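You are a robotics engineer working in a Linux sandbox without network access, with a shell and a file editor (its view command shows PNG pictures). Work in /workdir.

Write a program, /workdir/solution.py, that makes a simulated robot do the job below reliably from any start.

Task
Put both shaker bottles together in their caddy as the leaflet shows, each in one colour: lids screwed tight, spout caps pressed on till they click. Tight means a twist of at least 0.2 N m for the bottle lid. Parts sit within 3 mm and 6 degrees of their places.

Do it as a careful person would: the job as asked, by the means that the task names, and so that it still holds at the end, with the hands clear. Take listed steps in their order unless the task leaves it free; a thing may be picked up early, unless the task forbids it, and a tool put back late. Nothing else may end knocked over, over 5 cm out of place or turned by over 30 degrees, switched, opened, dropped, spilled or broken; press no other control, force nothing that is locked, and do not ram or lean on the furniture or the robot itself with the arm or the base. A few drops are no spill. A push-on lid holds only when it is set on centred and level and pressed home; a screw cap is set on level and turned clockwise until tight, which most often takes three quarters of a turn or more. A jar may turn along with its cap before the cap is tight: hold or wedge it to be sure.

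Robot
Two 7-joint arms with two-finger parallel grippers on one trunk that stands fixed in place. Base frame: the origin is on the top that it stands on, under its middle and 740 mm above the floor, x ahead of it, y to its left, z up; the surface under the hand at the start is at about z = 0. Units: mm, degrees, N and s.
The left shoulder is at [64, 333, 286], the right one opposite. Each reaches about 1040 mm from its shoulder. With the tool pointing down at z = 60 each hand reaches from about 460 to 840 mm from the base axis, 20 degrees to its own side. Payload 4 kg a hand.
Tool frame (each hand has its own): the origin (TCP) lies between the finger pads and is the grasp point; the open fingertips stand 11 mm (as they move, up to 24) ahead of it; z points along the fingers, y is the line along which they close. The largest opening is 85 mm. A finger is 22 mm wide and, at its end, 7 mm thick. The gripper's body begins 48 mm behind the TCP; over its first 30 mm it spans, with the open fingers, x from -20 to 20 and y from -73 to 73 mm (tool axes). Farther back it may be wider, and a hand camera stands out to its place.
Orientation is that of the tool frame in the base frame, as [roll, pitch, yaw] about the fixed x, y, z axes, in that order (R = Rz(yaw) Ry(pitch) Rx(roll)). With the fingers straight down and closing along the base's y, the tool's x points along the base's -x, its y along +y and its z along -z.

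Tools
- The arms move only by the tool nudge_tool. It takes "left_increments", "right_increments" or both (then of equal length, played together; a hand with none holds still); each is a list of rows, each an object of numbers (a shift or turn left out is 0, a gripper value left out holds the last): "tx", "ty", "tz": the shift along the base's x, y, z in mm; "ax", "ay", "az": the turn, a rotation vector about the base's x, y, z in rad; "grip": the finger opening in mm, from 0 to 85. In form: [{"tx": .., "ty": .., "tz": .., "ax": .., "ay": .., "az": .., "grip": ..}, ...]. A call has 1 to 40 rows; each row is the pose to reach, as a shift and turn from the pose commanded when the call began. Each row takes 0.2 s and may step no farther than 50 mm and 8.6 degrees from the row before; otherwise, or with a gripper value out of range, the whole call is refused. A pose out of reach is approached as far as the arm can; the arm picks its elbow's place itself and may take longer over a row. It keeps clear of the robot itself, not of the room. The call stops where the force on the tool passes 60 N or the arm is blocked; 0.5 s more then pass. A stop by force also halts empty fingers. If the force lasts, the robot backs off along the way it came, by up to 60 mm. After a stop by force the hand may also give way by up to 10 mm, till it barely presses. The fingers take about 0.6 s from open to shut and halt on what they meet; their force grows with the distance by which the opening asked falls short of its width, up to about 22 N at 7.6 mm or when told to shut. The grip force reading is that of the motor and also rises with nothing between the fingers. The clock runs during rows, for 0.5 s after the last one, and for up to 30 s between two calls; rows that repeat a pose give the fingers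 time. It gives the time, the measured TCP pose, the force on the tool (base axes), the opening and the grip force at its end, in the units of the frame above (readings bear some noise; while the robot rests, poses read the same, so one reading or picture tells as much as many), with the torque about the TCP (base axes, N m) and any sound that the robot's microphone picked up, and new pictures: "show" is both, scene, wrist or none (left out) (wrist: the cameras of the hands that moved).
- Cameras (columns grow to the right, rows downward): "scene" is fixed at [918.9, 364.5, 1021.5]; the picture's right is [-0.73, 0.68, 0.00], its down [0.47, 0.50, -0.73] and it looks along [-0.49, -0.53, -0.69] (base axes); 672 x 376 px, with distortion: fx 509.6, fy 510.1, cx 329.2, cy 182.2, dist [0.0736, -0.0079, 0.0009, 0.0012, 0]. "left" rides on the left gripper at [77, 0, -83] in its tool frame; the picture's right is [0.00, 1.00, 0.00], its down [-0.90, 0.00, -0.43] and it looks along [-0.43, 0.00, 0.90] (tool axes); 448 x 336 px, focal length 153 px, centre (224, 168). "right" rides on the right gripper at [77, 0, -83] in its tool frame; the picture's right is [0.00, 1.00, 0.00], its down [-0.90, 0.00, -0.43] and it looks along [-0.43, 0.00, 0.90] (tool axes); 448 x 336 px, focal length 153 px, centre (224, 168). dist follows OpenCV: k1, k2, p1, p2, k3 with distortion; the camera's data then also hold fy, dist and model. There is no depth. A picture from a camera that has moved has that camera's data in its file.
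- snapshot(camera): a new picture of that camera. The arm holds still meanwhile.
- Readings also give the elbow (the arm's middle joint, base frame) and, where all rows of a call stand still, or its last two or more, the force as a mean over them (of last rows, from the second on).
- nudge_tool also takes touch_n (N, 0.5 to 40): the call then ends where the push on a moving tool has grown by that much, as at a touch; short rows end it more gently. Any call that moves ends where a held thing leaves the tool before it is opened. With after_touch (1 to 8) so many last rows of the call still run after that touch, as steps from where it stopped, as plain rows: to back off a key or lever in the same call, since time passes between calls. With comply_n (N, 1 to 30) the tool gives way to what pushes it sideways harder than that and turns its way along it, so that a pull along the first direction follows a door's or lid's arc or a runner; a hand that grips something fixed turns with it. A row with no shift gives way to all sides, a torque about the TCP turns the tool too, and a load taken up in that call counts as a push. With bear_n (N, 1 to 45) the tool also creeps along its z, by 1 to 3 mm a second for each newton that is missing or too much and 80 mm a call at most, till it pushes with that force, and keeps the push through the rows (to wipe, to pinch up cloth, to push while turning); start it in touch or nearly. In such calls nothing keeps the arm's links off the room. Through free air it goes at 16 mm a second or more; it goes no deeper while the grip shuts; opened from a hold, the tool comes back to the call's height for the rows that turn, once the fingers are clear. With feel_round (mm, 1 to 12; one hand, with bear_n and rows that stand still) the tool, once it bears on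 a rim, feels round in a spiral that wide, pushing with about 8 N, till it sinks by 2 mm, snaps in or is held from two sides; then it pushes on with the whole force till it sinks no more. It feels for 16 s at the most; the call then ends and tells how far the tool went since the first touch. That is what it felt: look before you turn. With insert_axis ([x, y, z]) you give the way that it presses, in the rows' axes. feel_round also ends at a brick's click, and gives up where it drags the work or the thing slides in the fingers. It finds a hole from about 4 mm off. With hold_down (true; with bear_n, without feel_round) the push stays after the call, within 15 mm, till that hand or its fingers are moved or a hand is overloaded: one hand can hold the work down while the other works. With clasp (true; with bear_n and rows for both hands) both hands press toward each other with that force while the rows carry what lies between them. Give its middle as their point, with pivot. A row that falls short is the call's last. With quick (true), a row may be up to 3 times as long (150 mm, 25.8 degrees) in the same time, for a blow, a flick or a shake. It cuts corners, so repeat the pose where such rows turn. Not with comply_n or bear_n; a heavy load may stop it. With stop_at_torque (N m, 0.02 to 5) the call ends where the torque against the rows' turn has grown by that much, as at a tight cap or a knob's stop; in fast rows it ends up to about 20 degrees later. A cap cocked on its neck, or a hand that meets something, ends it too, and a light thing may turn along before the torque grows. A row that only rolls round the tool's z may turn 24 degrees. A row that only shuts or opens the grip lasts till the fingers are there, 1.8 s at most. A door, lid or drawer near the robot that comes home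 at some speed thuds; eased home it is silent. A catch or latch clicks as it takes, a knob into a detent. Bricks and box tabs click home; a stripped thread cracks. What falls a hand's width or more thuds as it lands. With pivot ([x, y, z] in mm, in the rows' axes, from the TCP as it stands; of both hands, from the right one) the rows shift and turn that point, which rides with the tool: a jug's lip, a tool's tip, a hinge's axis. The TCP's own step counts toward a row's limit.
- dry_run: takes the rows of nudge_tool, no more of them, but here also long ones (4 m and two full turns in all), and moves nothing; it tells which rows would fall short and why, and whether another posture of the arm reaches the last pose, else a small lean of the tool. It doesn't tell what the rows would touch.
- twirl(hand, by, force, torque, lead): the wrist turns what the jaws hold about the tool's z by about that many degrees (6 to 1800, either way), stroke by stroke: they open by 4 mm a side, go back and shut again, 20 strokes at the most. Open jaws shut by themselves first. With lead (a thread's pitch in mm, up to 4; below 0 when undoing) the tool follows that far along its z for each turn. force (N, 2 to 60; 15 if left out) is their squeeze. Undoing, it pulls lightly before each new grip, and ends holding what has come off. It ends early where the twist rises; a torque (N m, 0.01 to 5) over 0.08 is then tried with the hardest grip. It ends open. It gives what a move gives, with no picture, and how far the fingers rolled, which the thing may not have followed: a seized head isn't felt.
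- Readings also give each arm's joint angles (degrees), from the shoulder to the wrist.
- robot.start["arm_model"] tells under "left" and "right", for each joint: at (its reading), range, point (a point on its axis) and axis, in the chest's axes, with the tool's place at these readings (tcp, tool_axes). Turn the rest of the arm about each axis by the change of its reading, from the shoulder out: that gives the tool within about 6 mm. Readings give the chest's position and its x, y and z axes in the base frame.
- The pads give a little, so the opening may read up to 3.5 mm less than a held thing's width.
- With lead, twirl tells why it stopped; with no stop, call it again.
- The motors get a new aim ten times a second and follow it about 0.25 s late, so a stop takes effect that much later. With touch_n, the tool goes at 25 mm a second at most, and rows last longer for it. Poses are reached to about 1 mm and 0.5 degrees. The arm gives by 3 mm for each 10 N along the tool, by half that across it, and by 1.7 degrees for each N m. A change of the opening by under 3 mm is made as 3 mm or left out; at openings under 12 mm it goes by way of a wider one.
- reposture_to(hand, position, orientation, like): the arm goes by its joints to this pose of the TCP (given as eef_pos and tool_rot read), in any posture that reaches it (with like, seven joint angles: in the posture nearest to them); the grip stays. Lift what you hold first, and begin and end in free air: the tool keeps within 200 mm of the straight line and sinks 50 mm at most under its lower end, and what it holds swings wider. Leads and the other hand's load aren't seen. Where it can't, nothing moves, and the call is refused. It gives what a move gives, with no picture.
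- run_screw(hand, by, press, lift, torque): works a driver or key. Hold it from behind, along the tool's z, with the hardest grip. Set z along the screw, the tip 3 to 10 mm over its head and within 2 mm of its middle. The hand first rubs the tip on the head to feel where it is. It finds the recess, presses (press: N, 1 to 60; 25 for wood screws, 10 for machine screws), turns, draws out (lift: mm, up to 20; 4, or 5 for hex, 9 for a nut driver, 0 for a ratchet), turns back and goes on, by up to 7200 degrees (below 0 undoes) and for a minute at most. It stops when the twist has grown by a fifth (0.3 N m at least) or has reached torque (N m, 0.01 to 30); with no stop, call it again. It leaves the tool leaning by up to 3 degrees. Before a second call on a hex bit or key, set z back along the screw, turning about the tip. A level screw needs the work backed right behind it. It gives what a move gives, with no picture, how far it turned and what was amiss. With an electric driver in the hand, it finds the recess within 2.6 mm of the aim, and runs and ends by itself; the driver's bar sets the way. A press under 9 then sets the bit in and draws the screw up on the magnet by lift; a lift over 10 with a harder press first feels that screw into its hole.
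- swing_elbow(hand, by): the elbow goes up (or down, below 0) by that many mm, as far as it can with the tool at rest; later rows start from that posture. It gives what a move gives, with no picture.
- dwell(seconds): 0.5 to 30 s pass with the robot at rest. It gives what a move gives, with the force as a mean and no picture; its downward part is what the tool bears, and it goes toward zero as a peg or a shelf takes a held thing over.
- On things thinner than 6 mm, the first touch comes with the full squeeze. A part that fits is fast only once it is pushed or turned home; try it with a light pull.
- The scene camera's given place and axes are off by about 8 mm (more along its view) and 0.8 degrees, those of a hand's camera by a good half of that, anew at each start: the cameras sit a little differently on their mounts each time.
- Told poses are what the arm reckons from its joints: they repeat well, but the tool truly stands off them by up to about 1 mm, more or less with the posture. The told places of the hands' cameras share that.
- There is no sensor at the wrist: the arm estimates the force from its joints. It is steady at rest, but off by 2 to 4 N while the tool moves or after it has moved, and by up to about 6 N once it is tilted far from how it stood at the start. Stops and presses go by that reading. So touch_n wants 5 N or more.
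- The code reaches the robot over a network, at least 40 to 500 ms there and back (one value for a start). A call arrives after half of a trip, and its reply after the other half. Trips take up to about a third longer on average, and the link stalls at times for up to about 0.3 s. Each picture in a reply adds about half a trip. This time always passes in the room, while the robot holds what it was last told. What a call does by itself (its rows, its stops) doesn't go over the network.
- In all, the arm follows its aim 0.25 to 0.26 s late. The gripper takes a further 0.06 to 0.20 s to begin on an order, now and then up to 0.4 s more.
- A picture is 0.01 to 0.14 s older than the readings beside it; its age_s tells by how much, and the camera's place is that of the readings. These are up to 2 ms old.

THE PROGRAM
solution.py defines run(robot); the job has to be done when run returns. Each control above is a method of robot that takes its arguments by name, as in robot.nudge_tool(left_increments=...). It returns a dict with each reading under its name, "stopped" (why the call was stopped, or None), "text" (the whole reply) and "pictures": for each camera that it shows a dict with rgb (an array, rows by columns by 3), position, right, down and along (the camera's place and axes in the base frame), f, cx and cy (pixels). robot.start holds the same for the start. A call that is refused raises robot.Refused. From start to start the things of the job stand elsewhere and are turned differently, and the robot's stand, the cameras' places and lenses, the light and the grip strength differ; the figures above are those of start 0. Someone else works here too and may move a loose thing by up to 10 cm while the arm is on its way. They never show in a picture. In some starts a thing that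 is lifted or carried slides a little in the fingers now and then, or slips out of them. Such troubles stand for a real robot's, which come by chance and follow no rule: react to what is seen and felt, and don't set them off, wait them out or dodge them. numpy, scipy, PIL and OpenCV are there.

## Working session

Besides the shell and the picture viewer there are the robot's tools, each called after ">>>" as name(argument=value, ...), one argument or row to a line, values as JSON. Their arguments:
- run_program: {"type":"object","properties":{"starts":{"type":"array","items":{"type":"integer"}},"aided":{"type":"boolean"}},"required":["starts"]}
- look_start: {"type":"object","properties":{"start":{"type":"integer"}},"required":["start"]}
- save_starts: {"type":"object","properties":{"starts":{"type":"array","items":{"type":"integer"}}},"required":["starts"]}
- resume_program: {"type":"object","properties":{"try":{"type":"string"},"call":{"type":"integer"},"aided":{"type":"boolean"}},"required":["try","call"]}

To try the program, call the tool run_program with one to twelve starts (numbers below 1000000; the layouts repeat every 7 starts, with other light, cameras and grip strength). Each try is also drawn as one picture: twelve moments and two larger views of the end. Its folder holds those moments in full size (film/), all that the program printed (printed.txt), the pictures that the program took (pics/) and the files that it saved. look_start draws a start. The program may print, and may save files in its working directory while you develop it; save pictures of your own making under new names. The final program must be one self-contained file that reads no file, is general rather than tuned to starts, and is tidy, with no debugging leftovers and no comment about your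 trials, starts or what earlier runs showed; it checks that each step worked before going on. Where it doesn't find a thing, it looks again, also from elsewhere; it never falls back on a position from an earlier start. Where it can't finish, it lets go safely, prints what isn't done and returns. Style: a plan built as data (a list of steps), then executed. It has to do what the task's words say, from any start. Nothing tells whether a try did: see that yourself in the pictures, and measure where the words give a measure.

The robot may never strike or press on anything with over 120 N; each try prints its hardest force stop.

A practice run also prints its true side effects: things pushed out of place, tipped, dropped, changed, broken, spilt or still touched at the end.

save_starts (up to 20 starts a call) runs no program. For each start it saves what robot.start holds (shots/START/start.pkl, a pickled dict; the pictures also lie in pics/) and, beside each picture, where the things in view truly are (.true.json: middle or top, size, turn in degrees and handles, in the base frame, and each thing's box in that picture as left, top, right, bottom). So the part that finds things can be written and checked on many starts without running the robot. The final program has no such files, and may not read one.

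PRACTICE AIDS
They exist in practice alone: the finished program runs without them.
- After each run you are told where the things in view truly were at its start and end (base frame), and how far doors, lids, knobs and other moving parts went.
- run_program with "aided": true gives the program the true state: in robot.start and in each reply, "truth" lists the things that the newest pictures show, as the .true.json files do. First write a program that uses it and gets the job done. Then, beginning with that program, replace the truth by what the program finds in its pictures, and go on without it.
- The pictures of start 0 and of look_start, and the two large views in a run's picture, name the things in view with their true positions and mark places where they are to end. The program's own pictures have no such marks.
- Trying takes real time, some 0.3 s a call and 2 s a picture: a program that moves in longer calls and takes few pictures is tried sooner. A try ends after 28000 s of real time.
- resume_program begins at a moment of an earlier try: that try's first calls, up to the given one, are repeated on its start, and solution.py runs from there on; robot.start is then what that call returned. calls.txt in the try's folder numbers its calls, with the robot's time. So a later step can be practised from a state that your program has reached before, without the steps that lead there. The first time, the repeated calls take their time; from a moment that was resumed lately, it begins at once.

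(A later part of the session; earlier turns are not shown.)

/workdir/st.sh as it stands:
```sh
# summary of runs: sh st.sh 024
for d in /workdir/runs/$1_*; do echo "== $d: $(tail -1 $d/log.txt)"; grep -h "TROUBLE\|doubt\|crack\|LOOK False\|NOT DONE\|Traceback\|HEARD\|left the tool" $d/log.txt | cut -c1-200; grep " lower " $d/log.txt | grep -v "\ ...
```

>>> run_program(
  starts=[45,46,47,48,49,50,51,52,53,54,55,56],
  aided=true,
)

```text
start 45: the program ran to its end; ended at 997 s after 601 calls; force stops 0; side effects: none; picture: runs/029_start45/film.png
truly, at the start (base frame, mm): bottle caddy middle [222.0, -382.0, 17.0], turned 127.0 degrees; shaker bottle middle [180.0, -595.0, 62.0], turned 90.0 degrees; mixing ball middle [290.0, -595.0, 18.0], turned 90.0 degrees; strainer grid middle [237.0, -48.0, 17.0], turned 103.0 degrees; shaker bottle middle [180.0, -685.0, 52.0], turned 90.0 degrees; mixing ball middle [290.0, -685.0, 18.0], turned 90.0 degrees; strainer grid middle [218.0, 40.0, 17.0], turned 103.0 degrees; bottle lid middle [135.0, 21.0, 22.0], turned 103.0 degrees; spout cap middle [291.0, 56.0, 12.0], turned 103.0 degrees; bottle lid middle [155.0, -67.0, 22.0], turned 103.0 degrees; spout cap middle [311.0, -32.0, 12.0], turned 103.0 degrees; bottle tray middle [230.0, -640.0, 8.0], turned 90.0 degrees; napkin middle [49.0, -957.0, 18.0], its own corners [[85.0, -911.0, 1.0], [134.0, -979.0, 15.0], [20.0, -1058.0, 1.0], [-67.0, -847.0, 1.0]], 32% lying open; bottle lid tray middle [218.0, -7.0, 8.0], turned 103.0 degrees
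truly, at the end (base frame, mm): bottle caddy middle [222.0, -381.0, 17.0], turned 127.0 degrees; shaker bottle middle [254.0, -421.0, 68.0], turned 130.0 degrees; mixing ball middle [194.0, -346.0, 29.0], turned 124.0 degrees; strainer grid middle [253.0, -422.0, 125.0], turned 14.0 degrees; shaker bottle middle [191.0, -341.0, 58.0], turned 134.0 degrees; bottle lid middle [254.0, -421.0, 132.0], turned 176.0 degrees; spout cap middle [254.0, -421.0, 149.0], turned 12.0 degrees; bottle lid middle [191.0, -341.0, 112.0], turned -168.0 degrees; spout cap middle [191.0, -341.0, 128.0], turned 43.0 degrees; bottle tray middle [230.0, -640.0, 8.0], turned 90.0 degrees; napkin middle [49.0, -957.0, 18.0], its own corners [[85.0, -911.0, 1.0], [134.0, -979.0, 15.0], [20.0, -1058.0, 1.0], [-67.0, -847.0, 1.0]], 32% lying open
DONE

start 46: the program ran to its end; ended at 778 s after 368 calls; force stops 2, the hardest at 72 N; side effects: none; picture: runs/029_start46/film.png
truly, at the start (base frame, mm): bottle caddy middle [195.0, -352.0, 17.0], turned 99.0 degrees; shaker bottle middle [172.0, -587.0, 62.0], turned 93.0 degrees; mixing ball middle [282.0, -582.0, 18.0], turned 93.0 degrees; strainer grid middle [227.0, -61.0, 17.0], turned 87.0 degrees; shaker bottle middle [176.0, -677.0, 52.0], turned 93.0 degrees; mixing ball middle [286.0, -672.0, 18.0], turned 93.0 degrees; strainer grid middle [232.0, 29.0, 17.0], turned 87.0 degrees; bottle lid middle [147.0, 33.0, 22.0], turned 87.0 degrees; spout cap middle [307.0, 24.0, 12.0], turned 87.0 degrees; bottle lid middle [143.0, -57.0, 22.0], turned 87.0 degrees; spout cap middle [302.0, -65.0, 12.0], turned 87.0 degrees; bottle tray middle [224.0, -629.0, 8.0], turned 93.0 degrees; napkin middle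 [49.0, -957.0, 18.0], its own corners [[84.0, -911.0, 1.0], [134.0, -979.0, 15.0], [20.0, -1058.0, 1.0], [-68.0, -847.0, 1.0]], 32% lying open; bottle lid tray middle [220.0, -16.0, 8.0], turned 87.0 degrees
truly, at the end (base frame, mm): bottle caddy middle [195.0, -352.0, 17.0], turned 99.0 degrees; shaker bottle middle [203.0, -401.0, 68.0], turned 137.0 degrees; mixing ball middle [188.0, -303.0, 29.0], turned 148.0 degrees; strainer grid middle [227.0, -61.0, 17.0], turned 87.0 degrees; shaker bottle middle [188.0, -304.0, 58.0], turned 180.0 degrees; strainer grid middle [232.0, 29.0, 17.0], turned 87.0 degrees; bottle lid middle [147.0, 33.0, 22.0], turned 87.0 degrees; spout cap middle [307.0, 24.0, 12.0], turned 87.0 degrees; bottle lid middle [143.0, -57.0, 22.0], turned 87.0 degrees; spout cap middle [302.0, -65.0, 12.0], turned 87.0 degrees; bottle tray middle [224.0, -629.0, 8.0], turned 93.0 degrees; napkin middle [49.0, -957.0, 18.0], its own corners [[84.0, -911.0, 1.0], [134.0, -979.0, 15.0], [20.0, -1058.0, 1.0], [-68.0, -847.0, 1.0]], 32% lying open
Mishap: the left arm was stopped: stopped (left hand): the arm was blocked (hand on something outside); the commanded pose is now the measured one
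Mishap: the left arm was stopped: stopped (left hand): the arm was blocked (hand on something outside); the commanded pose is now the measured one
Mishap: the left arm was stopped: stopped (left hand): the arm was blocked (hand on something outside); the commanded pose is now the measured one
Mishap: the left arm was stopped: stopped (left hand): the arm was blocked (hand on something outside); the commanded pose is now the measured one
Mishap: the left arm was stopped: stopped (left hand): the arm was blocked (hand on something outside); the commanded pose is now the measured one
Mishap: the left arm was stopped: stopped (left hand): the force on the tool passed its limit at 68 N (the readings are from after the stop); the commanded pose is now the measured one
Mishap: the left arm was stopped: stopped (left hand): the arm was blocked (hand on something outside); the commanded pose is now the measured one
Mishap: the left arm was stopped: stopped (left hand): the force on the tool passed its limit at 72 N (the readings are from after the stop); the commanded pose is now the measured one
NOT DONE put a mixing ball into each bottle

start 47: the program ran to its end; ended at 1069 s after 631 calls; force stops 0; side effects: none; picture: runs/029_start47/film.png
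truly, at the start (base frame, mm): bottle caddy middle [214.0, -319.0, 17.0], turned 102.0 degrees; shaker bottle middle [230.0, -545.0, 62.0], turned 90.0 degrees; mixing ball middle [340.0, -545.0, 18.0], turned 90.0 degrees; strainer grid middle [293.0, 5.0, 17.0], turned 90.0 degrees; shaker bottle middle [230.0, -635.0, 52.0], turned 90.0 degrees; mixing ball middle [340.0, -635.0, 18.0], turned 90.0 degrees; strainer grid middle [293.0, 95.0, 17.0], turned 90.0 degrees; bottle lid middle [208.0, 95.0, 22.0], turned 90.0 degrees; spout cap middle [368.0, 95.0, 12.0], turned 90.0 degrees; bottle lid middle [208.0, 5.0, 22.0], turned 90.0 degrees; spout cap middle [368.0, 5.0, 12.0], turned 90.0 degrees; napkin middle [99.0, -907.0, 18.0], its own corners [[135.0, -861.0, 1.0], [184.0, -929.0, 15.0], [70.0, -1008.0, 1.0], [-17.0, -797.0, 1.0]], 32% lying open; bottle tray middle [280.0, -590.0, 8.0], turned 90.0 degrees; bottle lid tray middle [283.0, 50.0, 8.0], turned 90.0 degrees
truly, at the end (base frame, mm): bottle caddy middle [214.0, -320.0, 17.0], turned 102.0 degrees; shaker bottle middle [226.0, -370.0, 68.0], turned 133.0 degrees; mixing ball middle [201.0, -281.0, 29.0], turned 144.0 degrees; shaker bottle middle [203.0, -273.0, 58.0], turned 169.0 degrees; bottle lid middle [226.0, -370.0, 132.0], turned 179.0 degrees; spout cap middle [226.0, -370.0, 148.0], turned 15.0 degrees; bottle lid middle [203.0, -273.0, 112.0], turned -112.0 degrees; spout cap middle [203.0, -273.0, 128.0], turned 59.0 degrees; napkin middle [99.0, -907.0, 18.0], its own corners [[135.0, -861.0, 1.0], [184.0, -929.0, 15.0], [70.0, -1008.0, 1.0], [-17.0, -797.0, 1.0]], 32% lying open; bottle tray middle [280.0, -590.0, 8.0], turned 90.0 degrees
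DONE

start 48: the program ran to its end; ended at 1009 s after 625 calls; force stops 0; side effects: none; picture: runs/029_start48/film.png
truly, at the start (base frame, mm): bottle caddy middle [200.0, -351.0, 17.0], turned 77.0 degrees; shaker bottle middle [172.0, -599.0, 62.0], turned 91.0 degrees; mixing ball middle [282.0, -597.0, 18.0], turned 91.0 degrees; strainer grid middle [262.0, -57.0, 17.0], turned 100.0 degrees; shaker bottle middle [173.0, -689.0, 52.0], turned 91.0 degrees; mixing ball middle [283.0, -687.0, 18.0], turned 91.0 degrees; strainer grid middle [247.0, 32.0, 17.0], turned 100.0 degrees; bottle lid middle [163.0, 17.0, 22.0], turned 100.0 degrees; spout cap middle [321.0, 44.0, 12.0], turned 100.0 degrees; bottle lid middle [179.0, -72.0, 22.0], turned 100.0 degrees; spout cap middle [336.0, -44.0, 12.0], turned 100.0 degrees; bottle tray middle [222.0, -643.0, 8.0], turned 91.0 degrees; napkin middle [49.0, -957.0, 18.0], its own corners [[84.0, -911.0, 1.0], [134.0, -979.0, 15.0], [20.0, -1058.0, 1.0], [-68.0, -847.0, 1.0]], 32% lying open
truly, at the end (base frame, mm): bottle caddy middle [200.0, -351.0, 17.0], turned 77.0 degrees; shaker bottle middle [190.0, -400.0, 68.0], turned 128.0 degrees; mixing ball middle [206.0, -310.0, 29.0], turned 147.0 degrees; shaker bottle middle [210.0, -303.0, 58.0], turned 178.0 degrees; bottle lid middle [190.0, -400.0, 132.0], turned 166.0 degrees; spout cap middle [190.0, -400.0, 148.0], turned 10.0 degrees; bottle lid middle [210.0, -303.0, 112.0], turned -82.0 degrees; spout cap middle [210.0, -303.0, 128.0], turned 85.0 degrees; bottle tray middle [222.0, -643.0, 8.0], turned 91.0 degrees; napkin middle [49.0, -957.0, 18.0], its own corners [[84.0, -911.0, 1.0], [134.0, -979.0, 15.0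], [20.0, -1058.0, 1.0], [-68.0, -847.0, 1.0]], 32% lying open
DONE

start 49: the program ran to its end; ended at 1053 s after 648 calls; force stops 0; side effects: none; picture: runs/029_start49/film.png
truly, at the start (base frame, mm): bottle caddy middle [205.0, -308.0, 17.0], turned 98.0 degrees; shaker bottle middle [180.0, -595.0, 62.0], turned 90.0 degrees; mixing ball middle [290.0, -595.0, 18.0], turned 90.0 degrees; strainer grid middle [240.0, -57.0, 17.0], turned 87.0 degrees; shaker bottle middle [180.0, -685.0, 52.0], turned 90.0 degrees; mixing ball middle [290.0, -685.0, 18.0], turned 90.0 degrees; strainer grid middle [244.0, 33.0, 17.0], turned 87.0 degrees; bottle lid middle [159.0, 37.0, 22.0], turned 87.0 degrees; spout cap middle [319.0, 30.0, 12.0], turned 87.0 degrees; bottle lid middle [155.0, -53.0, 22.0], turned 87.0 degrees; spout cap middle [315.0, -60.0, 12.0], turned 87.0 degrees; bottle tray middle [230.0, -640.0, 8.0], turned 90.0 degrees; napkin middle [49.0, -957.0, 18.0], its own corners [[84.0, -911.0, 1.0], [134.0, -979.0, 15.0], [20.0, -1058.0, 1.0], [-68.0, -847.0, 1.0]], 32% lying open; bottle lid tray middle [232.0, -12.0, 8.0], turned 87.0 degrees
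truly, at the end (base frame, mm): bottle caddy middle [205.0, -308.0, 17.0], turned 98.0 degrees; shaker bottle middle [211.0, -357.0, 68.0], turned 150.0 degrees; shaker bottle middle [199.0, -259.0, 58.0], turned -168.0 degrees; bottle lid middle [211.0, -357.0, 132.0], turned 180.0 degrees; spout cap middle [211.0, -357.0, 148.0], turned 27.0 degrees; bottle lid middle [199.0, -259.0, 112.0], turned -93.0 degrees; spout cap middle [199.0, -259.0, 128.0], turned 69.0 degrees; bottle tray middle [230.0, -640.0, 8.0], turned 90.0 degrees; napkin middle [49.0, -957.0, 18.0], its own corners [[84.0, -911.0, 1.0], [134.0, -979.0, 15.0], [20.0, -1058.0, 1.0], [-68.0, -847.0, 1.0]], 32% lying open
Mishap: the yellow lid is not to be seen
DONE

start 50: the program ran to its end; ended at 1197 s after 678 calls; force stops 0; side effects: none; picture: runs/029_start50/film.png
truly, at the start (base frame, mm): bottle caddy middle [206.0, -323.0, 17.0], turned 103.0 degrees; shaker bottle middle [180.0, -595.0, 62.0], turned 90.0 degrees; mixing ball middle [290.0, -595.0, 18.0], turned 90.0 degrees; strainer grid middle [219.0, -52.0, 17.0], turned 91.0 degrees; shaker bottle middle [180.0, -685.0, 52.0], turned 90.0 degrees; mixing ball middle [290.0, -685.0, 18.0], turned 90.0 degrees; strainer grid middle [217.0, 38.0, 17.0], turned 91.0 degrees; bottle lid middle [132.0, 37.0, 22.0], turned 91.0 degrees; spout cap middle [292.0, 40.0, 12.0], turned 91.0 degrees; bottle lid middle [134.0, -53.0, 22.0], turned 91.0 degrees; spout cap middle [294.0, -50.0, 12.0], turned 91.0 degrees; bottle lid tray middle [208.0, -7.0, 8.0], turned 91.0 degrees; bottle tray middle [230.0, -640.0, 8.0], turned 90.0 degrees; napkin middle [49.0, -957.0, 18.0], its own corners [[84.0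, -911.0, 1.0], [134.0, -979.0, 15.0], [20.0, -1058.0, 1.0], [-68.0, -847.0, 1.0]], 32% lying open
truly, at the end (base frame, mm): bottle caddy middle [205.0, -324.0, 17.0], turned 103.0 degrees; shaker bottle middle [217.0, -373.0, 68.0], turned 131.0 degrees; mixing ball middle [186.0, -280.0, 29.0], turned 157.0 degrees; strainer grid middle [217.0, -374.0, 125.0], turned 5.0 degrees; shaker bottle middle [193.0, -276.0, 58.0], turned 177.0 degrees; bottle lid middle [217.0, -373.0, 132.0], turned 178.0 degrees; spout cap middle [217.0, -373.0, 148.0], turned 18.0 degrees; bottle lid middle [193.0, -276.0, 112.0], turned -89.0 degrees; spout cap middle [193.0, -276.0, 128.0], turned 76.0 degrees; bottle tray middle [230.0, -640.0, 8.0], turned 90.0 degrees; napkin middle [49.0, -957.0, 18.0], its own corners [[84.0, -911.0, 1.0], [134.0, -979.0, 15.0], [20.0, -1058.0, 1.0], [-68.0, -847.0, 1.0]], 32% lying open
DONE

start 51: the program ran to its end; ended at 1028 s after 623 calls; force stops 0; side effects: none; picture: runs/029_start51/film.png
truly, at the start (base frame, mm): bottle caddy middle [205.0, -378.0, 17.0], turned -94.0 degrees; shaker bottle middle [229.0, -118.0, 62.0], turned -90.0 degrees; mixing ball middle [119.0, -118.0, 18.0], turned -90.0 degrees; strainer grid middle [161.0, -660.0, 17.0], turned -96.0 degrees; shaker bottle middle [229.0, -28.0, 52.0], turned -90.0 degrees; mixing ball middle [119.0, -28.0, 18.0], turned -90.0 degrees; strainer grid middle [151.0, -750.0, 17.0], turned -96.0 degrees; bottle lid middle [235.0, -759.0, 22.0], turned -96.0 degrees; spout cap middle [76.0, -741.0, 12.0], turned -96.0 degrees; bottle lid middle [245.0, -670.0, 22.0], turned -96.0 degrees; spout cap middle [86.0, -652.0, 12.0], turned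 -96.0 degrees; bottle lid tray middle [166.0, -706.0, 8.0], turned -96.0 degrees; shaker leaflet middle [479.0, -355.0, 133.0], turned -85.0 degrees; napkin middle [351.0, 257.0, 18.0], its own corners [[315.0, 211.0, 1.0], [266.0, 279.0, 15.0], [380.0, 358.0, 1.0], [467.0, 147.0, 1.0]], 32% lying open
truly, at the end (base frame, mm): bottle caddy middle [203.0, -377.0, 17.0], turned -93.0 degrees; shaker bottle middle [206.0, -327.0, 68.0], turned -112.0 degrees; mixing ball middle [200.0, -419.0, 29.0], turned 175.0 degrees; shaker bottle middle [200.0, -428.0, 58.0], turned 171.0 degrees; bottle lid middle [206.0, -327.0, 132.0], turned 156.0 degrees; spout cap middle [206.0, -327.0, 148.0], turned -7.0 degrees; bottle lid middle [200.0, -428.0, 112.0], turned 96.0 degrees; spout cap middle [200.0, -428.0, 128.0], turned -51.0 degrees; napkin middle [351.0, 257.0, 18.0], its own corners [[315.0, 211.0, 1.0], [266.0, 279.0, 15.0], [380.0, 358.0, 1.0], [467.0, 147.0, 1.0]], 32% lying open; bottle lid tray middle [166.0, -706.0, 8.0], turned -96.0 degrees
DONE

start 52: the program ran to its end; ended at 1111 s after 651 calls; force stops 0; side effects: none; picture: runs/029_start52/film.png
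truly, at the start (base frame, mm): bottle caddy middle [222.0, -382.0, 17.0], turned 127.0 degrees; shaker bottle middle [180.0, -595.0, 62.0], turned 90.0 degrees; mixing ball middle [290.0, -595.0, 18.0], turned 90.0 degrees; strainer grid middle [237.0, -48.0, 17.0], turned 103.0 degrees; shaker bottle middle [180.0, -685.0, 52.0], turned 90.0 degrees; mixing ball middle [290.0, -685.0, 18.0], turned 90.0 degrees; strainer grid middle [218.0, 40.0, 17.0], turned 103.0 degrees; bottle lid middle [135.0, 21.0, 22.0], turned 103.0 degrees; spout cap middle [291.0, 56.0, 12.0], turned 103.0 degrees; bottle lid middle [155.0, -67.0, 22.0], turned 103.0 degrees; spout cap middle [311.0, -32.0, 12.0], turned 103.0 degrees; bottle tray middle [230.0, -640.0, 8.0], turned 90.0 degrees; bottle lid tray middle [218.0, -7.0, 8.0], turned 103.0 degrees
truly, at the end (base frame, mm): bottle caddy middle [225.0, -382.0, 17.0], turned 128.0 degrees; shaker bottle middle [256.0, -422.0, 68.0], turned 130.0 degrees; strainer grid middle [256.0, -422.0, 125.0], turned 16.0 degrees; shaker bottle middle [194.0, -343.0, 58.0], turned 152.0 degrees; mixing ball middle [198.0, -346.0, 29.0], turned 25.0 degrees; strainer grid middle [194.0, -343.0, 105.0], turned 2.0 degrees; bottle lid middle [256.0, -422.0, 132.0], turned 173.0 degrees; spout cap middle [257.0, -422.0, 149.0], turned 13.0 degrees; bottle lid middle [194.0, -343.0, 112.0], turned -165.0 degrees; spout cap middle [194.0, -343.0, 128.0], turned 43.0 degrees; bottle tray middle [230.0, -640.0, 8.0], turned 90.0 degrees; napkin middle [49.0, -957.0, 18.0], its own corners [[85.0, -911.0, 1.0], [134.0, -979.0, 15.0], [20.0, -1058.0, 1.0], [-67.0, -847.0, 1.0]], 32% lying open
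DONE

start 53: the program ran to its end; ended at 992 s after 589 calls; force stops 0; side effects: none; picture: runs/029_start53/film.png
truly, at the start (base frame, mm): bottle caddy middle [195.0, -352.0, 17.0], turned 99.0 degrees; shaker bottle middle [172.0, -587.0, 62.0], turned 93.0 degrees; mixing ball middle [282.0, -582.0, 18.0], turned 93.0 degrees; strainer grid middle [227.0, -61.0, 17.0], turned 87.0 degrees; shaker bottle middle [176.0, -677.0, 52.0], turned 93.0 degrees; mixing ball middle [286.0, -672.0, 18.0], turned 93.0 degrees; strainer grid middle [232.0, 29.0, 17.0], turned 87.0 degrees; bottle lid middle [147.0, 33.0, 22.0], turned 87.0 degrees; spout cap middle [307.0, 24.0, 12.0], turned 87.0 degrees; bottle lid middle [143.0, -57.0, 22.0], turned 87.0 degrees; spout cap middle [302.0, -65.0, 12.0], turned 87.0 degrees; bottle tray middle [224.0, -629.0, 8.0], turned 93.0 degrees; bottle lid tray middle [220.0, -16.0, 8.0], turned 87.0 degrees
truly, at the end (base frame, mm): bottle caddy middle [195.0, -352.0, 17.0], turned 99.0 degrees; shaker bottle middle [203.0, -402.0, 68.0], turned 128.0 degrees; mixing ball middle [186.0, -297.0, 29.0], turned 151.0 degrees; strainer grid middle [202.0, -401.0, 125.0], turned -17.0 degrees; shaker bottle middle [188.0, -303.0, 58.0], turned -177.0 degrees; bottle lid middle [203.0, -402.0, 132.0], turned 157.0 degrees; spout cap middle [203.0, -402.0, 148.0], turned -4.0 degrees; bottle lid middle [188.0, -303.0, 113.0], turned 39.0 degrees; spout cap middle [188.0, -303.0, 129.0], turned 72.0 degrees; bottle tray middle [224.0, -629.0, 8.0], turned 93.0 degrees; napkin middle [49.0, -957.0, 18.0], its own corners [[84.0, -911.0, 1.0], [134.0, -979.0, 15.0], [20.0, -1058.0, 1.0], [-68.0,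 -847.0, 1.0]], 32% lying open
DONE

start 54: the program ran to its end; ended at 1020 s after 630 calls; force stops 0; side effects: none; picture: runs/029_start54/film.png
truly, at the start (base frame, mm): bottle caddy middle [214.0, -319.0, 17.0], turned 102.0 degrees; shaker bottle middle [230.0, -545.0, 62.0], turned 90.0 degrees; mixing ball middle [340.0, -545.0, 18.0], turned 90.0 degrees; strainer grid middle [293.0, 5.0, 17.0], turned 90.0 degrees; shaker bottle middle [230.0, -635.0, 52.0], turned 90.0 degrees; mixing ball middle [340.0, -635.0, 18.0], turned 90.0 degrees; strainer grid middle [293.0, 95.0, 17.0], turned 90.0 degrees; bottle lid middle [208.0, 94.0, 22.0], turned 90.0 degrees; spout cap middle [368.0, 95.0, 12.0], turned 90.0 degrees; bottle lid middle [208.0, 4.0, 22.0], turned 90.0 degrees; spout cap middle [368.0, 5.0, 12.0], turned 90.0 degrees; bottle lid tray middle [283.0, 50.0, 8.0], turned 90.0 degrees; bottle tray middle [280.0, -590.0, 8.0], turned 90.0 degrees; napkin middle [99.0, -907.0, 18.0], its own corners [[134.0, -861.0, 1.0], [184.0, -929.0, 15.0], [70.0, -1008.0, 1.0], [-18.0, -797.0, 1.0]], 32% lying open
truly, at the end (base frame, mm): bottle caddy middle [216.0, -319.0, 17.0], turned 102.0 degrees; shaker bottle middle [228.0, -367.0, 68.0], turned 131.0 degrees; mixing ball middle [202.0, -278.0, 29.0], turned 127.0 degrees; shaker bottle middle [206.0, -271.0, 58.0], turned 175.0 degrees; bottle lid middle [228.0, -367.0, 132.0], turned 176.0 degrees; spout cap middle [228.0, -367.0, 148.0], turned 31.0 degrees; bottle lid middle [206.0, -271.0, 112.0], turned -109.0 degrees; spout cap middle [206.0, -271.0, 128.0], turned 59.0 degrees; napkin middle [99.0, -907.0, 18.0], its own corners [[134.0, -861.0,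 1.0], [184.0, -929.0, 15.0], [70.0, -1008.0, 1.0], [-18.0, -797.0, 1.0]], 32% lying open; bottle tray middle [280.0, -590.0, 8.0], turned 90.0 degrees
DONE

start 55: the program ran to its end; ended at 1028 s after 568 calls; force stops 0; side effects: none; picture: runs/029_start55/film.png
truly, at the start (base frame, mm): bottle caddy middle [200.0, -351.0, 17.0], turned 77.0 degrees; shaker bottle middle [172.0, -599.0, 62.0], turned 91.0 degrees; mixing ball middle [282.0, -597.0, 18.0], turned 91.0 degrees; strainer grid middle [262.0, -57.0, 17.0], turned 100.0 degrees; shaker bottle middle [173.0, -689.0, 52.0], turned 91.0 degrees; mixing ball middle [283.0, -687.0, 18.0], turned 91.0 degrees; strainer grid middle [247.0, 32.0, 17.0], turned 100.0 degrees; bottle lid middle [163.0, 17.0, 22.0], turned 100.0 degrees; spout cap middle [321.0, 45.0, 12.0], turned 100.0 degrees; bottle lid middle [179.0, -72.0, 22.0], turned 100.0 degrees; spout cap middle [336.0, -44.0, 12.0], turned 100.0 degrees; bottle tray middle [222.0, -643.0, 8.0], turned 91.0 degrees; napkin middle [49.0, -957.0, 18.0], its own corners [[85.0, -911.0, 1.0], [134.0, -979.0, 15.0], [20.0, -1058.0, 1.0], [-67.0, -847.0, 1.0]], 32% lying open; bottle lid tray middle [245.0, -14.0, 8.0], turned 100.0 degrees
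truly, at the end (base frame, mm): bottle caddy middle [201.0, -351.0, 17.0], turned 76.0 degrees; shaker bottle middle [190.0, -401.0, 68.0], turned 111.0 degrees; mixing ball middle [210.0, -305.0, 29.0], turned 152.0 degrees; shaker bottle middle [213.0, -303.0, 58.0], turned -177.0 degrees; bottle lid middle [190.0, -401.0, 132.0], turned 151.0 degrees; spout cap middle [190.0, -401.0, 148.0], turned 10.0 degrees; bottle lid middle [213.0, -303.0, 114.0], turned 103.0 degrees; spout cap middle [213.0, -303.0, 130.0], turned 86.0 degrees; bottle tray middle [222.0, -643.0, 8.0], turned 91.0 degrees; napkin middle [49.0, -957.0, 18.0], its own corners [[85.0, -911.0, 1.0], [134.0, -979.0, 15.0], [20.0, -1058.0, 1.0], [-67.0, -847.0, 1.0]], 32% lying open
DONE

start 56: the program ran to its end; ended at 998 s after 616 calls; force stops 0; side effects: none; picture: runs/029_start56/film.png
truly, at the start (base frame, mm): bottle caddy middle [205.0, -308.0, 17.0], turned 98.0 degrees; shaker bottle middle [180.0, -595.0, 62.0], turned 90.0 degrees; mixing ball middle [290.0, -595.0, 18.0], turned 90.0 degrees; strainer grid middle [240.0, -57.0, 17.0], turned 87.0 degrees; shaker bottle middle [180.0, -685.0, 52.0], turned 90.0 degrees; mixing ball middle [290.0, -685.0, 18.0], turned 90.0 degrees; strainer grid middle [244.0, 33.0, 17.0], turned 87.0 degrees; bottle lid middle [159.0, 37.0, 22.0], turned 87.0 degrees; spout cap middle [319.0, 30.0, 12.0], turned 87.0 degrees; bottle lid middle [155.0, -53.0, 22.0], turned 87.0 degrees; spout cap middle [315.0, -60.0, 12.0], turned 87.0 degrees; bottle tray middle [230.0, -640.0, 8.0], turned 90.0 degrees; napkin middle [49.0, -957.0, 18.0], its own corners [[85.0, -911.0, 1.0], [134.0, -979.0, 15.0], [20.0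, -1058.0, 1.0], [-67.0, -847.0, 1.0]], 32% lying open; bottle lid tray middle [232.0, -12.0, 8.0], turned 87.0 degrees
truly, at the end (base frame, mm): bottle caddy middle [207.0, -308.0, 17.0], turned 97.0 degrees; shaker bottle middle [214.0, -357.0, 68.0], turned 145.0 degrees; shaker bottle middle [201.0, -259.0, 58.0], turned -167.0 degrees; bottle lid middle [214.0, -357.0, 132.0], turned 177.0 degrees; spout cap middle [214.0, -357.0, 148.0], turned 28.0 degrees; bottle lid middle [201.0, -259.0, 112.0], turned -94.0 degrees; spout cap middle [201.0, -259.0, 128.0], turned 72.0 degrees; bottle tray middle [230.0, -640.0, 8.0], turned 90.0 degrees; napkin middle [49.0, -957.0, 18.0], its own corners [[85.0, -911.0, 1.0], [134.0, -979.0, 15.0], [20.0, -1058.0, 1.0], [-67.0, -847.0, 1.0]], 32% lying open
DONE
```

```bash
cd /workdir && sh st.sh 029; sed -n '/STEP 4 /,$p' runs/029_start46/log.txt | cut -c1-260 | head -70
```

```text
== /workdir/runs/029_start45:  996.5 #601 real time 1613 cpu 32
 142.2 #63 found yellow bottle 0.5 [ 230.  -664.9    4. ] [0. 0. 1.]
== /workdir/runs/029_start46:  778.1 #368 real time 700 cpu 23
 218.2 #87 doubt ball for the yellow bottle 0.18 1.0
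 308.6 #135 LOOK False ball for the yellow bottle err [-2.3  0.2  0. ] tilt /0.0 
 361.9 #160 TROUBLE the left arm was stopped: stopped (left hand): the arm was blocked (hand on something outside); the commanded pose is now the measured one
 414.8 #186 TROUBLE the left arm was stopped: stopped (left hand): the arm was blocked (hand on something outside); the commanded pose is now the measured one
 512.7 #237 TROUBLE the left arm was stopped: stopped (left hand): the arm was blocked (hand on something outside); the commanded pose is now the measured one
 565.5 #263 TROUBLE the left arm was stopped: stopped (left hand): the arm was blocked (hand on something outside); the commanded pose is now the measured one
 618.6 #289 TROUBLE the left arm was stopped: stopped (left hand): the arm was blocked (hand on something outside); the commanded pose is now the measured one
 670.8 #315 TROUBLE the left arm was stopped: stopped (left hand): the force on the tool passed its limit at 68 N (the readings are from after the stop); the commanded pose is now the measured one
 723.3 #341 TROUBLE the left arm was stopped: stopped (left hand): the arm was blocked (hand on something outside); the commanded pose is now the measured one
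 774.5 #366 TROUBLE the left arm was stopped: stopped (left hand): the force on the tool passed its limit at 72 N (the readings are from after the stop); the commanded pose is now the measured one
 778.1 #368 NOT DONE
 218.2 #87 found ball for the yellow bottle 0.52 [ 281.5 -581.2    4. ] [0. 0. 1.]
== /workdir/runs/029_start47: 1068.8 #629 real time 1699 cpu 37
== /workdir/runs/029_start48: 1008.9 #625 real time 1569 cpu 34
 161.4 #78 lower yellow bottle [1.  0.8 0. ] short 18.4
 166.4 #82 lower yellow bottle [-0.2  1.3  0. ] short 18.1
 172.9 #86 lower yellow bottle [-1.2  0.5  0. ] short -0.5
== /workdir/runs/029_start49: 1053.1 #648 real time 1655 cpu 38
 898.2 #548 LOOK False yellow lid err [-1.1  0.5 -0.5] tilt 0/0.0 | HELD yellow cap err [ 0.2 -0.2 -0.7] tilt 0/0.1
 898.2 #548 TROUBLE the yellow lid is not to be seen
 327.7 #186 lower yellow grid [1.  0.8 0. ] short 13.0
 332.1 #189 lower yellow grid [-0.2  1.3  0. ] short -1.0
 929.8 #564 found yellow cap 0.85 [185.9  -9.3   4.1] [0. 0. 1.]
== /workdir/runs/029_start50: 1197.3 #678 real time 1724 cpu 35
 187.1 #82 lower yellow bottle [1.  0.8 0. ] short 18.5
 195.1 #88 lower yellow bottle [-0.2  1.3  0. ] short 18.3
 201.9 #93 lower yellow bottle [-1.2  0.5  0. ] short 18.4
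 207.6 #97 lower yellow bottle [-1.  -0.8  0. ] short 18.5
 218.2 #104 lower yellow bottle [ 0.2 -1.3  0. ] short -0.6
 392.4 #210 lower yellow grid [1.  0.8 0. ] short 13.7
 398.0 #214 lower yellow grid [-0.2  1.3  0. ] short 13.6
 403.8 #218 lower yellow grid [-1.2  0.5  0. ] short 12.8
 410.6 #223 lower yellow grid [-1.  -0.8  0. ] short 13.5
 418.8 #229 lower yellow grid [ 0.2 -1.3  0. ] short 13.5
 426.8 #235 lower yellow grid [ 1.2 -0.5  0. ] short 13.4
 434.8 #241 lower yellow grid [0.5 2.5 0. ] short 13.9
 443.6 #247 lower yellow grid [-1.9  1.7  0. ] short 0.4
 317.1 #164 found ball for the teal bottle 0.51 [ 290.  -684.8    4. ] [0. 0. 1.]
== /workdir/runs/029_start51: 1028.1 #623 real time 1627 cpu 34
== /workdir/runs/029_start52: 1110.4 #651 real time 1726 cpu 32
 217.2 #105 lower teal bottle [1.  0.8 0. ] short 20.8
 222.6 #109 lower teal bottle [-0.2  1.3  0. ] short 20.9
 228.0 #113 lower teal bottle [-1.2  0.5  0. ] short 20.8
 235.8 #119 lower teal bottle [-1.  -0.8  0. ] short 20.4
 242.4 #124 lower teal bottle [ 0.2 -1.3  0. ] short 20.6
 247.8 #128 lower teal bottle [ 1.2 -0.5  0. ] short 20.5
 254.5 #133 lower teal bottle [0.5 2.5 0. ] short 20.6
 260.0 #136 lower teal bottle [-1.9  1.7  0. ] short -3.1
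1047.0 #610 found teal cap 0.7 [228.8   5.6   4. ] [0. 0. 1.]
== /workdir/runs/029_start53:  992.3 #587 real time 1483 cpu 34
== /workdir/runs/029_start54: 1020.2 #628 real time 1676 cpu 36
 169.8 #82 lower yellow bottle [1.  0.8 0. ] short 18.1
 175.9 #87 lower yellow bottle [-0.2  1.3  0. ] short 18.0
 183.2 #93 lower yellow bottle [-1.2  0.5  0. ] short 18.2
 189.7 #97 lower yellow bottle [-1.  -0.8  0. ] short -0.4
== /workdir/runs/029_start55: 1028.2 #568 real time 1526 cpu 34
== /workdir/runs/029_start56:  998.1 #616 real time 1636 cpu 37
 324.1 #189 LOOK False teal grid err [  3.  -83.3  -0.5] tilt 0/0.0 
 334.9 #195 found teal grid 0.85 [238.1  27.5   3.9] [ 0. -0.  1.]
 418.6 #188 STEP 4 install ball for the teal bottle
 420.5 #189    . nud r 2 [93.3, -708.5, 339.5] [-85.  -0.] F [-0.3, 0.2, -0.2] w 50.4 q [-82   9   4  90   0  80   1]   ['stops so far: 2']
 423.1 #190    . rep r 0 [287.0, -672.9, 116.4] [-75.   8.] F [0.5, -1.1, -1.0] w 50.4 q [-58  32   0 102  -3  54 -15]   ['stops so far: 2']
 424.6 #191    . nud r 2 [286.6, -673.4, 117.7] [-75.   8.] F [0.3, -0.2, -0.2] w 50.4 q [-59  32   0 101  -3  54 -14]   ['stops so far: 2']
 424.6 #192 look ball for the teal bottle 0.72 1.0 [0.  0.1 0. ]
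 424.6 #192 LOOK True ball for the teal bottle err [-0.1  1.3  0. ] tilt /0.0 
 427.5 #193    . nud r 6 [285.6, -672.8, 60.8] [-75.   8.] F [0.4, -0.2, 0.7] w 50.0 q [-58  38   0 104  -3  45 -14]   ['stops so far: 2']
 427.5 #194 look ball for the teal bottle 0.76 1.0 [-0.6  0.2  0. ]
 427.5 #194 LOOK True ball for the teal bottle err [-0.7  1.5  0. ] tilt /0.0 
 429.8 #195    . nud r 2 [286.6, -672.7, 62.5] [-75.   8.] F [-0.1, -0.5, 0.2] w 50.4 q [-58  38   0 104  -3  45 -14]   ['stops so far: 2']
 431.3 #196    . nud r 2 [285.5, -672.9, 62.3] [-75.   8.] F [0.4, 0.2, 0.1] w 50.4 q [-58  38   0 104  -3  45 -14]   ['stops so far: 2']
 434.4 #197    . nud r 10 [285.6, -673.1, 34.0] [-75.   8.] F [1.0, -0.2, 0.4] w 50.0 q [-58  41   0 105  -4  41 -14] {'touch_n': 6}  ['stops so far: 2']
 436.3 #198    . nud r 2 [285.7, -673.0, 34.6] [-75.   8.] F [0.9, -0.2, 0.8] w 27.6 q [-58  41   0 105  -4  41 -14]   ['stops so far: 2']
 438.0 #199    . nud r 3 [285.5, -672.5, 59.5] [-75.   8.] F [0.3, 0.0, -1.0] w 27.6 q [-58  38   1 104  -4  45 -14]   ['stops so far: 2']
 442.4 #200    . nud r 17 [182.5, -380.8, 221.0] [-45.   8.] F [0.1, -0.1, -1.0] w 27.6 q [-40 -12  -9 135  -4  66 -11]   ['stops so far: 2']
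 443.8 #201    . nud r 2 [182.5, -381.2, 221.7] [-45.   8.] F [1.3, -0.5, -1.8] w 27.6 q [-40 -13  -9 135  -4  66 -11]   ['stops so far: 2']
 443.8 #202 load ball for the teal bottle [(np.float64(0.0), [-2.3, 0.3, -0.2], np.float64(0.0)), (np.float64(0.0), [-1.1, 0.3, -2.1], np.float64(-0.0)), (np.float64(0.0), [-1.3, 0.3, -2.4], np.float64(-0.0))]
 443.8 #202 look teal bottle 0.72 1.0 [-0.5  0.2  0. ]
 443.8 #202 LOOK True teal bottle err [-2.   0.8  0. ] tilt 0/0.0 | HELD ball for the teal bottle err [-1.3  0.6 -3.9] tilt /0.1
 446.3 #203    . nud r 3 [202.6, -402.1, 221.6] [-45.   8.] F [1.4, -0.3, -0.5] w 27.6 q [-41  -8  -9 132  -3  64 -12]   ['stops so far: 2']
 448.3 #204    . nud r 5 [202.3, -402.1, 163.8] [-45.   8.] F [0.4, 0.5, -0.3] w 27.6 q [-40  -1  -9 140  -3  49 -12]   ['stops so far: 2']
 449.8 #205    . nud r 2 [203.5, -401.7, 164.1] [-45.   8.] F [0.7, 1.6, -0.3] w 27.6 q [-40   0  -9 139  -3  49 -12]   ['stops so far: 2']
 451.2 #206    . nud r 2 [202.5, -402.3, 162.8] [-45.   8.] F [0.2, 0.7, -0.5] w 27.6 q [-40   0  -9 139  -3  49 -11]   ['stops so far: 2']
 453.3 #207    . nud r 5 [202.3, -401.7, 149.7] [-45.   8.] F [1.1, 0.6, -0.4] w 27.6 q [-40   2  -9 141  -2  45 -12] {'touch_n': 7.0}  ['stops so far: 2']
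 453.3 #207 lower ball for the teal bottle [0. 0. 0.] short -3.9
 455.1 #208    . nud r 2 [203.2, -401.9, 150.2] [-45.   8.] F [1.3, 0.6, 0.4] w 33.6 q [-40   1  -9 141  -2  45 -12]   ['heard: thud', 'stops so far: 2']
 456.8 #209    . nud r 4 [202.6, -401.8, 205.2] [-45.   8.] F [-0.6, 0.5, -2.1] w 34.0 q [-40  -7  -8 134  -3  60 -11]   ['stops so far: 2']
 458.9 #210    . nud r 2 [202.7, -401.8, 205.0] [-45.   8.] F [-0.5, 0.5, -2.1] w 85.3 q [-40  -7  -8 134  -3  60 -11]   ['stops so far: 2']
 460.8 #211    . nud r 4 [175.1, -373.9, 204.7] [-45.   8.] F [-0.4, -0.4, -1.0] w 85.3 q [-41 -12 -12 138  -5  62 -12]   ['stops so far: 2']
 462.2 #212    . nud r 2 [174.5, -373.4, 205.5] [-45.   8.] F [0.1, -0.3, -1.1] w 85.3 q [-41 -13 -11 138  -5  62 -11]   ['stops so far: 2']
 462.2 #213 look ball for the teal bottle 0.6 1.0 [ 1.6 -5.1  0. ]
 462.2 #213 LOOK True ball for the teal bottle err [-2.   0.8  0. ] tilt /0.0 
 462.2 #213 STEP 3 install ball for the yellow bottle
 466.1 #214    . rep r 0 [207.4, -647.6, 329.7] [-65.   0.] F [2.2, 0.0, -0.6] w 85.3 q [-64   6   2  96   0  78   1]   ['stops so far: 2']
 467.5 #215    . nud r 2 [208.3, -647.0, 330.1] [-65.  -0.] F [0.1, -0.2, -0.3] w 85.3 q [-64   6   2  96   0  78   0]   ['stops so far: 2']
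 471.0 #217    . rep r 0 [355.0, -517.0, 329.9] [-33.  -0.] F [0.4, 0.1, 0.3] w 85.3 q [-36   6  -4  96   0  78  -1]   ['stops so far: 2']
 473.6 #218    . rep r 0 [409.8, -329.4, 330.3] [ 0. -0.] F [0.7, 0.1, 0.1] w 85.3 q [-3  6 -3 96  0 78  0]   ['stops so far: 2']
 475.0 #219    . nud r 2 [410.4, -330.8, 329.2] [ 0. -0.] F [-0.5, -0.5, 0.1] w 85.3 q [-3  6 -3 96  0 78  0]   ['stops so far: 2']
 478.4 #221    . rep r 0 [356.1, -141.7, 330.1] [33.  0.] F [0.0, -0.6, -0.4] w 85.3 q [31  6 -2 96  0 78  0]   ['stops so far: 2']
 481.1 #222    . rep r 0 [207.0, -13.2, 330.3] [65. -0.] F [0.9, 0.0, -1.5] w 85.3 q [62  6 -4 96  0 78  0]   ['stops so far: 2']
 482.5 #223    . nud r 2 [208.3, -12.5, 329.5] [65.  0.] F [0.0, -0.5, -0.4] w 85.3 q [61  6 -4 96  0 78  0]   ['stops so far: 2']
 486.9 #225    . rep r 0 [408.2, -237.8, 333.6] [15.  0.] F [0.7, 1.4, -1.2] w 85.3 q [16  7  2 94  0 79  1]   ['stops so far: 2']
 490.3 #226    . rep r 0 [363.4, -543.1, 336.5] [-35.  -0.] F [-0.1, 1.1, -0.9] w 85.3 q [-33   8   3  92  -1  80   1]   ['stops so far: 2']
 493.6 #227    . rep r 0 [92.4, -708.9, 340.4] [-85.   0.] F [1.0, 0.6, -0.9] w 85.3 q [-82  10   4  90  -1  81   1]   ['stops so far: 2']
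 495.0 #228    . nud r 2 [93.6, -708.4, 339.6] [-85.  -0.] F [0.0, 1.5, -0.6] w 85.3 q [-82   9   4  90   0  80   1]   ['stops so far: 2']
 497.6 #229    . rep l 0 [368.3, 133.8, 335.3] [-32.  -0.] F [-0.3, -0.5, -0.1] w 85.3 q [29  8 -4 93  1 79 -1]   ['stops so far: 2']
 500.2 #230    . rep l 0 [207.4, 12.9, 330.3] [-65.   0.] F [0.4, 0.0, -0.7] w 85.3 q [58  6 -7 96  1 78 -1]   ['stops so far: 2']
 501.7 #231    . nud l 2 [208.7, 12.4, 329.8] [-65.   0.] F [0.0, -0.5, -0.6] w 85.3 q [58  6 -7 96  1 78  0]   ['stops so far: 2']
 505.2 #233    . rep l 0 [356.1, 142.1, 330.0] [-33.  -0.] F [-0.9, -1.8, -0.2] w 85.3 q [32  6  0 96  0 78  1]   ['stops so far: 2']
 507.7 #234    . rep l 0 [409.9, 330.4, 330.0] [ 0. -0.] F [-0.8, -1.4, -1.0] w 85.3 q [ 1  6  2 96  0 78  0]   ['stops so far: 2']
 509.2 #235    . nud l 2 [410.0, 329.8, 330.1] [ 0. -0.] F [-0.5, -1.3, -1.1] w 85.3 q [ 1  6  1 96  0 78  0]   ['stops so far: 2']
 512.7 #237    . rep l 0 [394.4, 441.6, 333.4] [26. -1.] F [0.2, -3.7, 1.6] w 85.3 q [-21   6  -4  96   2  78 -10]  stopped (left hand): the arm was blocked (hand on something outside); the commanded pose is now the measured o ['stops so far: 3', 'stopped (lef
 512.7 #237 TROUBLE the left arm was stopped: stopped (left hand): the arm was blocked (hand on something outside); the commanded pose is now the measured one
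 514.9 #238    . rep l 0 [440.3, 329.6, 340.0] [ 0. -0.] F [-1.2, 1.3, -0.7] w 85.3 q [-1 10 -1 90  0 80  0]   ['stops so far: 3']
 516.3 #239    . nud l 2 [440.3, 329.7, 340.0] [-0.  0.] F [-1.1, 0.6, -0.4] w 85.3 q [-1 10 -1 90  0 81  0]   ['stops so far: 3']
 516.3 #239 STEP 3 install ball for the yellow bottle
 518.4 #240    . nud r 5 [217.0, -643.1, 330.0] [-64.  -0.] F [0.3, -0.8, -0.9] w 85.3 q [-68   6  -5  96   1  78  -1]   ['stops so far: 3']
 519.8 #241    . nud r 2 [215.5, -643.7, 330.4] [-63.  -0.] F [0.1, -0.3, 0.0] w 85.3 q [-68   6  -5  96   0  78   0]   ['stops so far: 3']
 523.4 #243    . rep r 0 [360.7, -510.6, 330.0] [-31.  -0.] F [0.3, 0.0, -0.9] w 85.3 q [-36   6  -6  96   0  78   0]   ['stops so far: 3']
 526.1 #244    . rep r 0 [409.5, -320.4, 330.0] [ 1. -0.] F [1.6, -0.2, -0.3] w 85.3 q [ 0  6 -1 96  0 78  0]   ['stops so far: 3']
 527.5 #245    . nud r 2 [410.2, -321.4, 329.7] [ 1. -0.] F [1.9, 0.0, -0.5] w 85.3 q [ 0  6 -1 96  0 78  0]   ['stops so far: 3']
 530.9 #247    . rep r 0 [350.1, -133.9, 330.1] [34.  0.] F [1.1, -0.4, -0.4] w 85.3 q [31  6 -4 96  1 78 -1]   ['stops so far: 3']
 533.6 #248    . rep r 0 [198.9, -8.4, 329.7] [67.  0.] F [1.6, 0.0, -0.2] w 85.3 q [65  6 -2 96  0 78  0]   ['stops so far: 3']
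 535.0 #249    . nud r 2 [200.1, -10.0, 330.4] [66. -0.] F [0.7, -0.4, -0.8] w 85.3 q [64  6 -2 96  0 78  0]   ['stops so far: 3']
 539.5 #251    . rep r 0 [406.3, -231.9, 334.0] [16. -0.] F [1.3, 0.9, 0.3] w 85.3 q [18  7  3 94 -1 79  1]   ['stops so far: 3']
 542.9 #252    . rep r 0 [364.7, -540.2, 337.1] [-35.  -0.] F [0.4, 1.1, -0.1] w 85.3 q [-35   8   0  92   0  80   0]   ['stops so far: 3']
 546.2 #253    . rep r 0 [92.7, -709.1, 339.7] [-85.   0.] F [0.7, 0.6, -1.2] w 85.3 q [-81  10   6  90  -1  81   2]   ['stops so far: 3']
 547.7 #254    . nud r 2 [93.1, -708.6, 339.8] [-85.   0.] F [0.9, 0.6, -1.2] w 85.3 q [-81   9   6  90  -1  81   2]   ['stops so far: 3']
 550.5 #255    . rep l 0 [368.7, 134.3, 335.6] [-32.   0.] F [0.3, -0.2, -0.4] w 85.3 q [30  8 -3 93  1 80 -1]   ['stops so far: 3']
 553.1 #256    . rep l 0 [209.9, 13.6, 329.8] [-65.  -0.] F [0.0, 0.0, -0.7] w 85.3 q [60  6 -5 96  0 78  0]   ['stops so far: 3']
```

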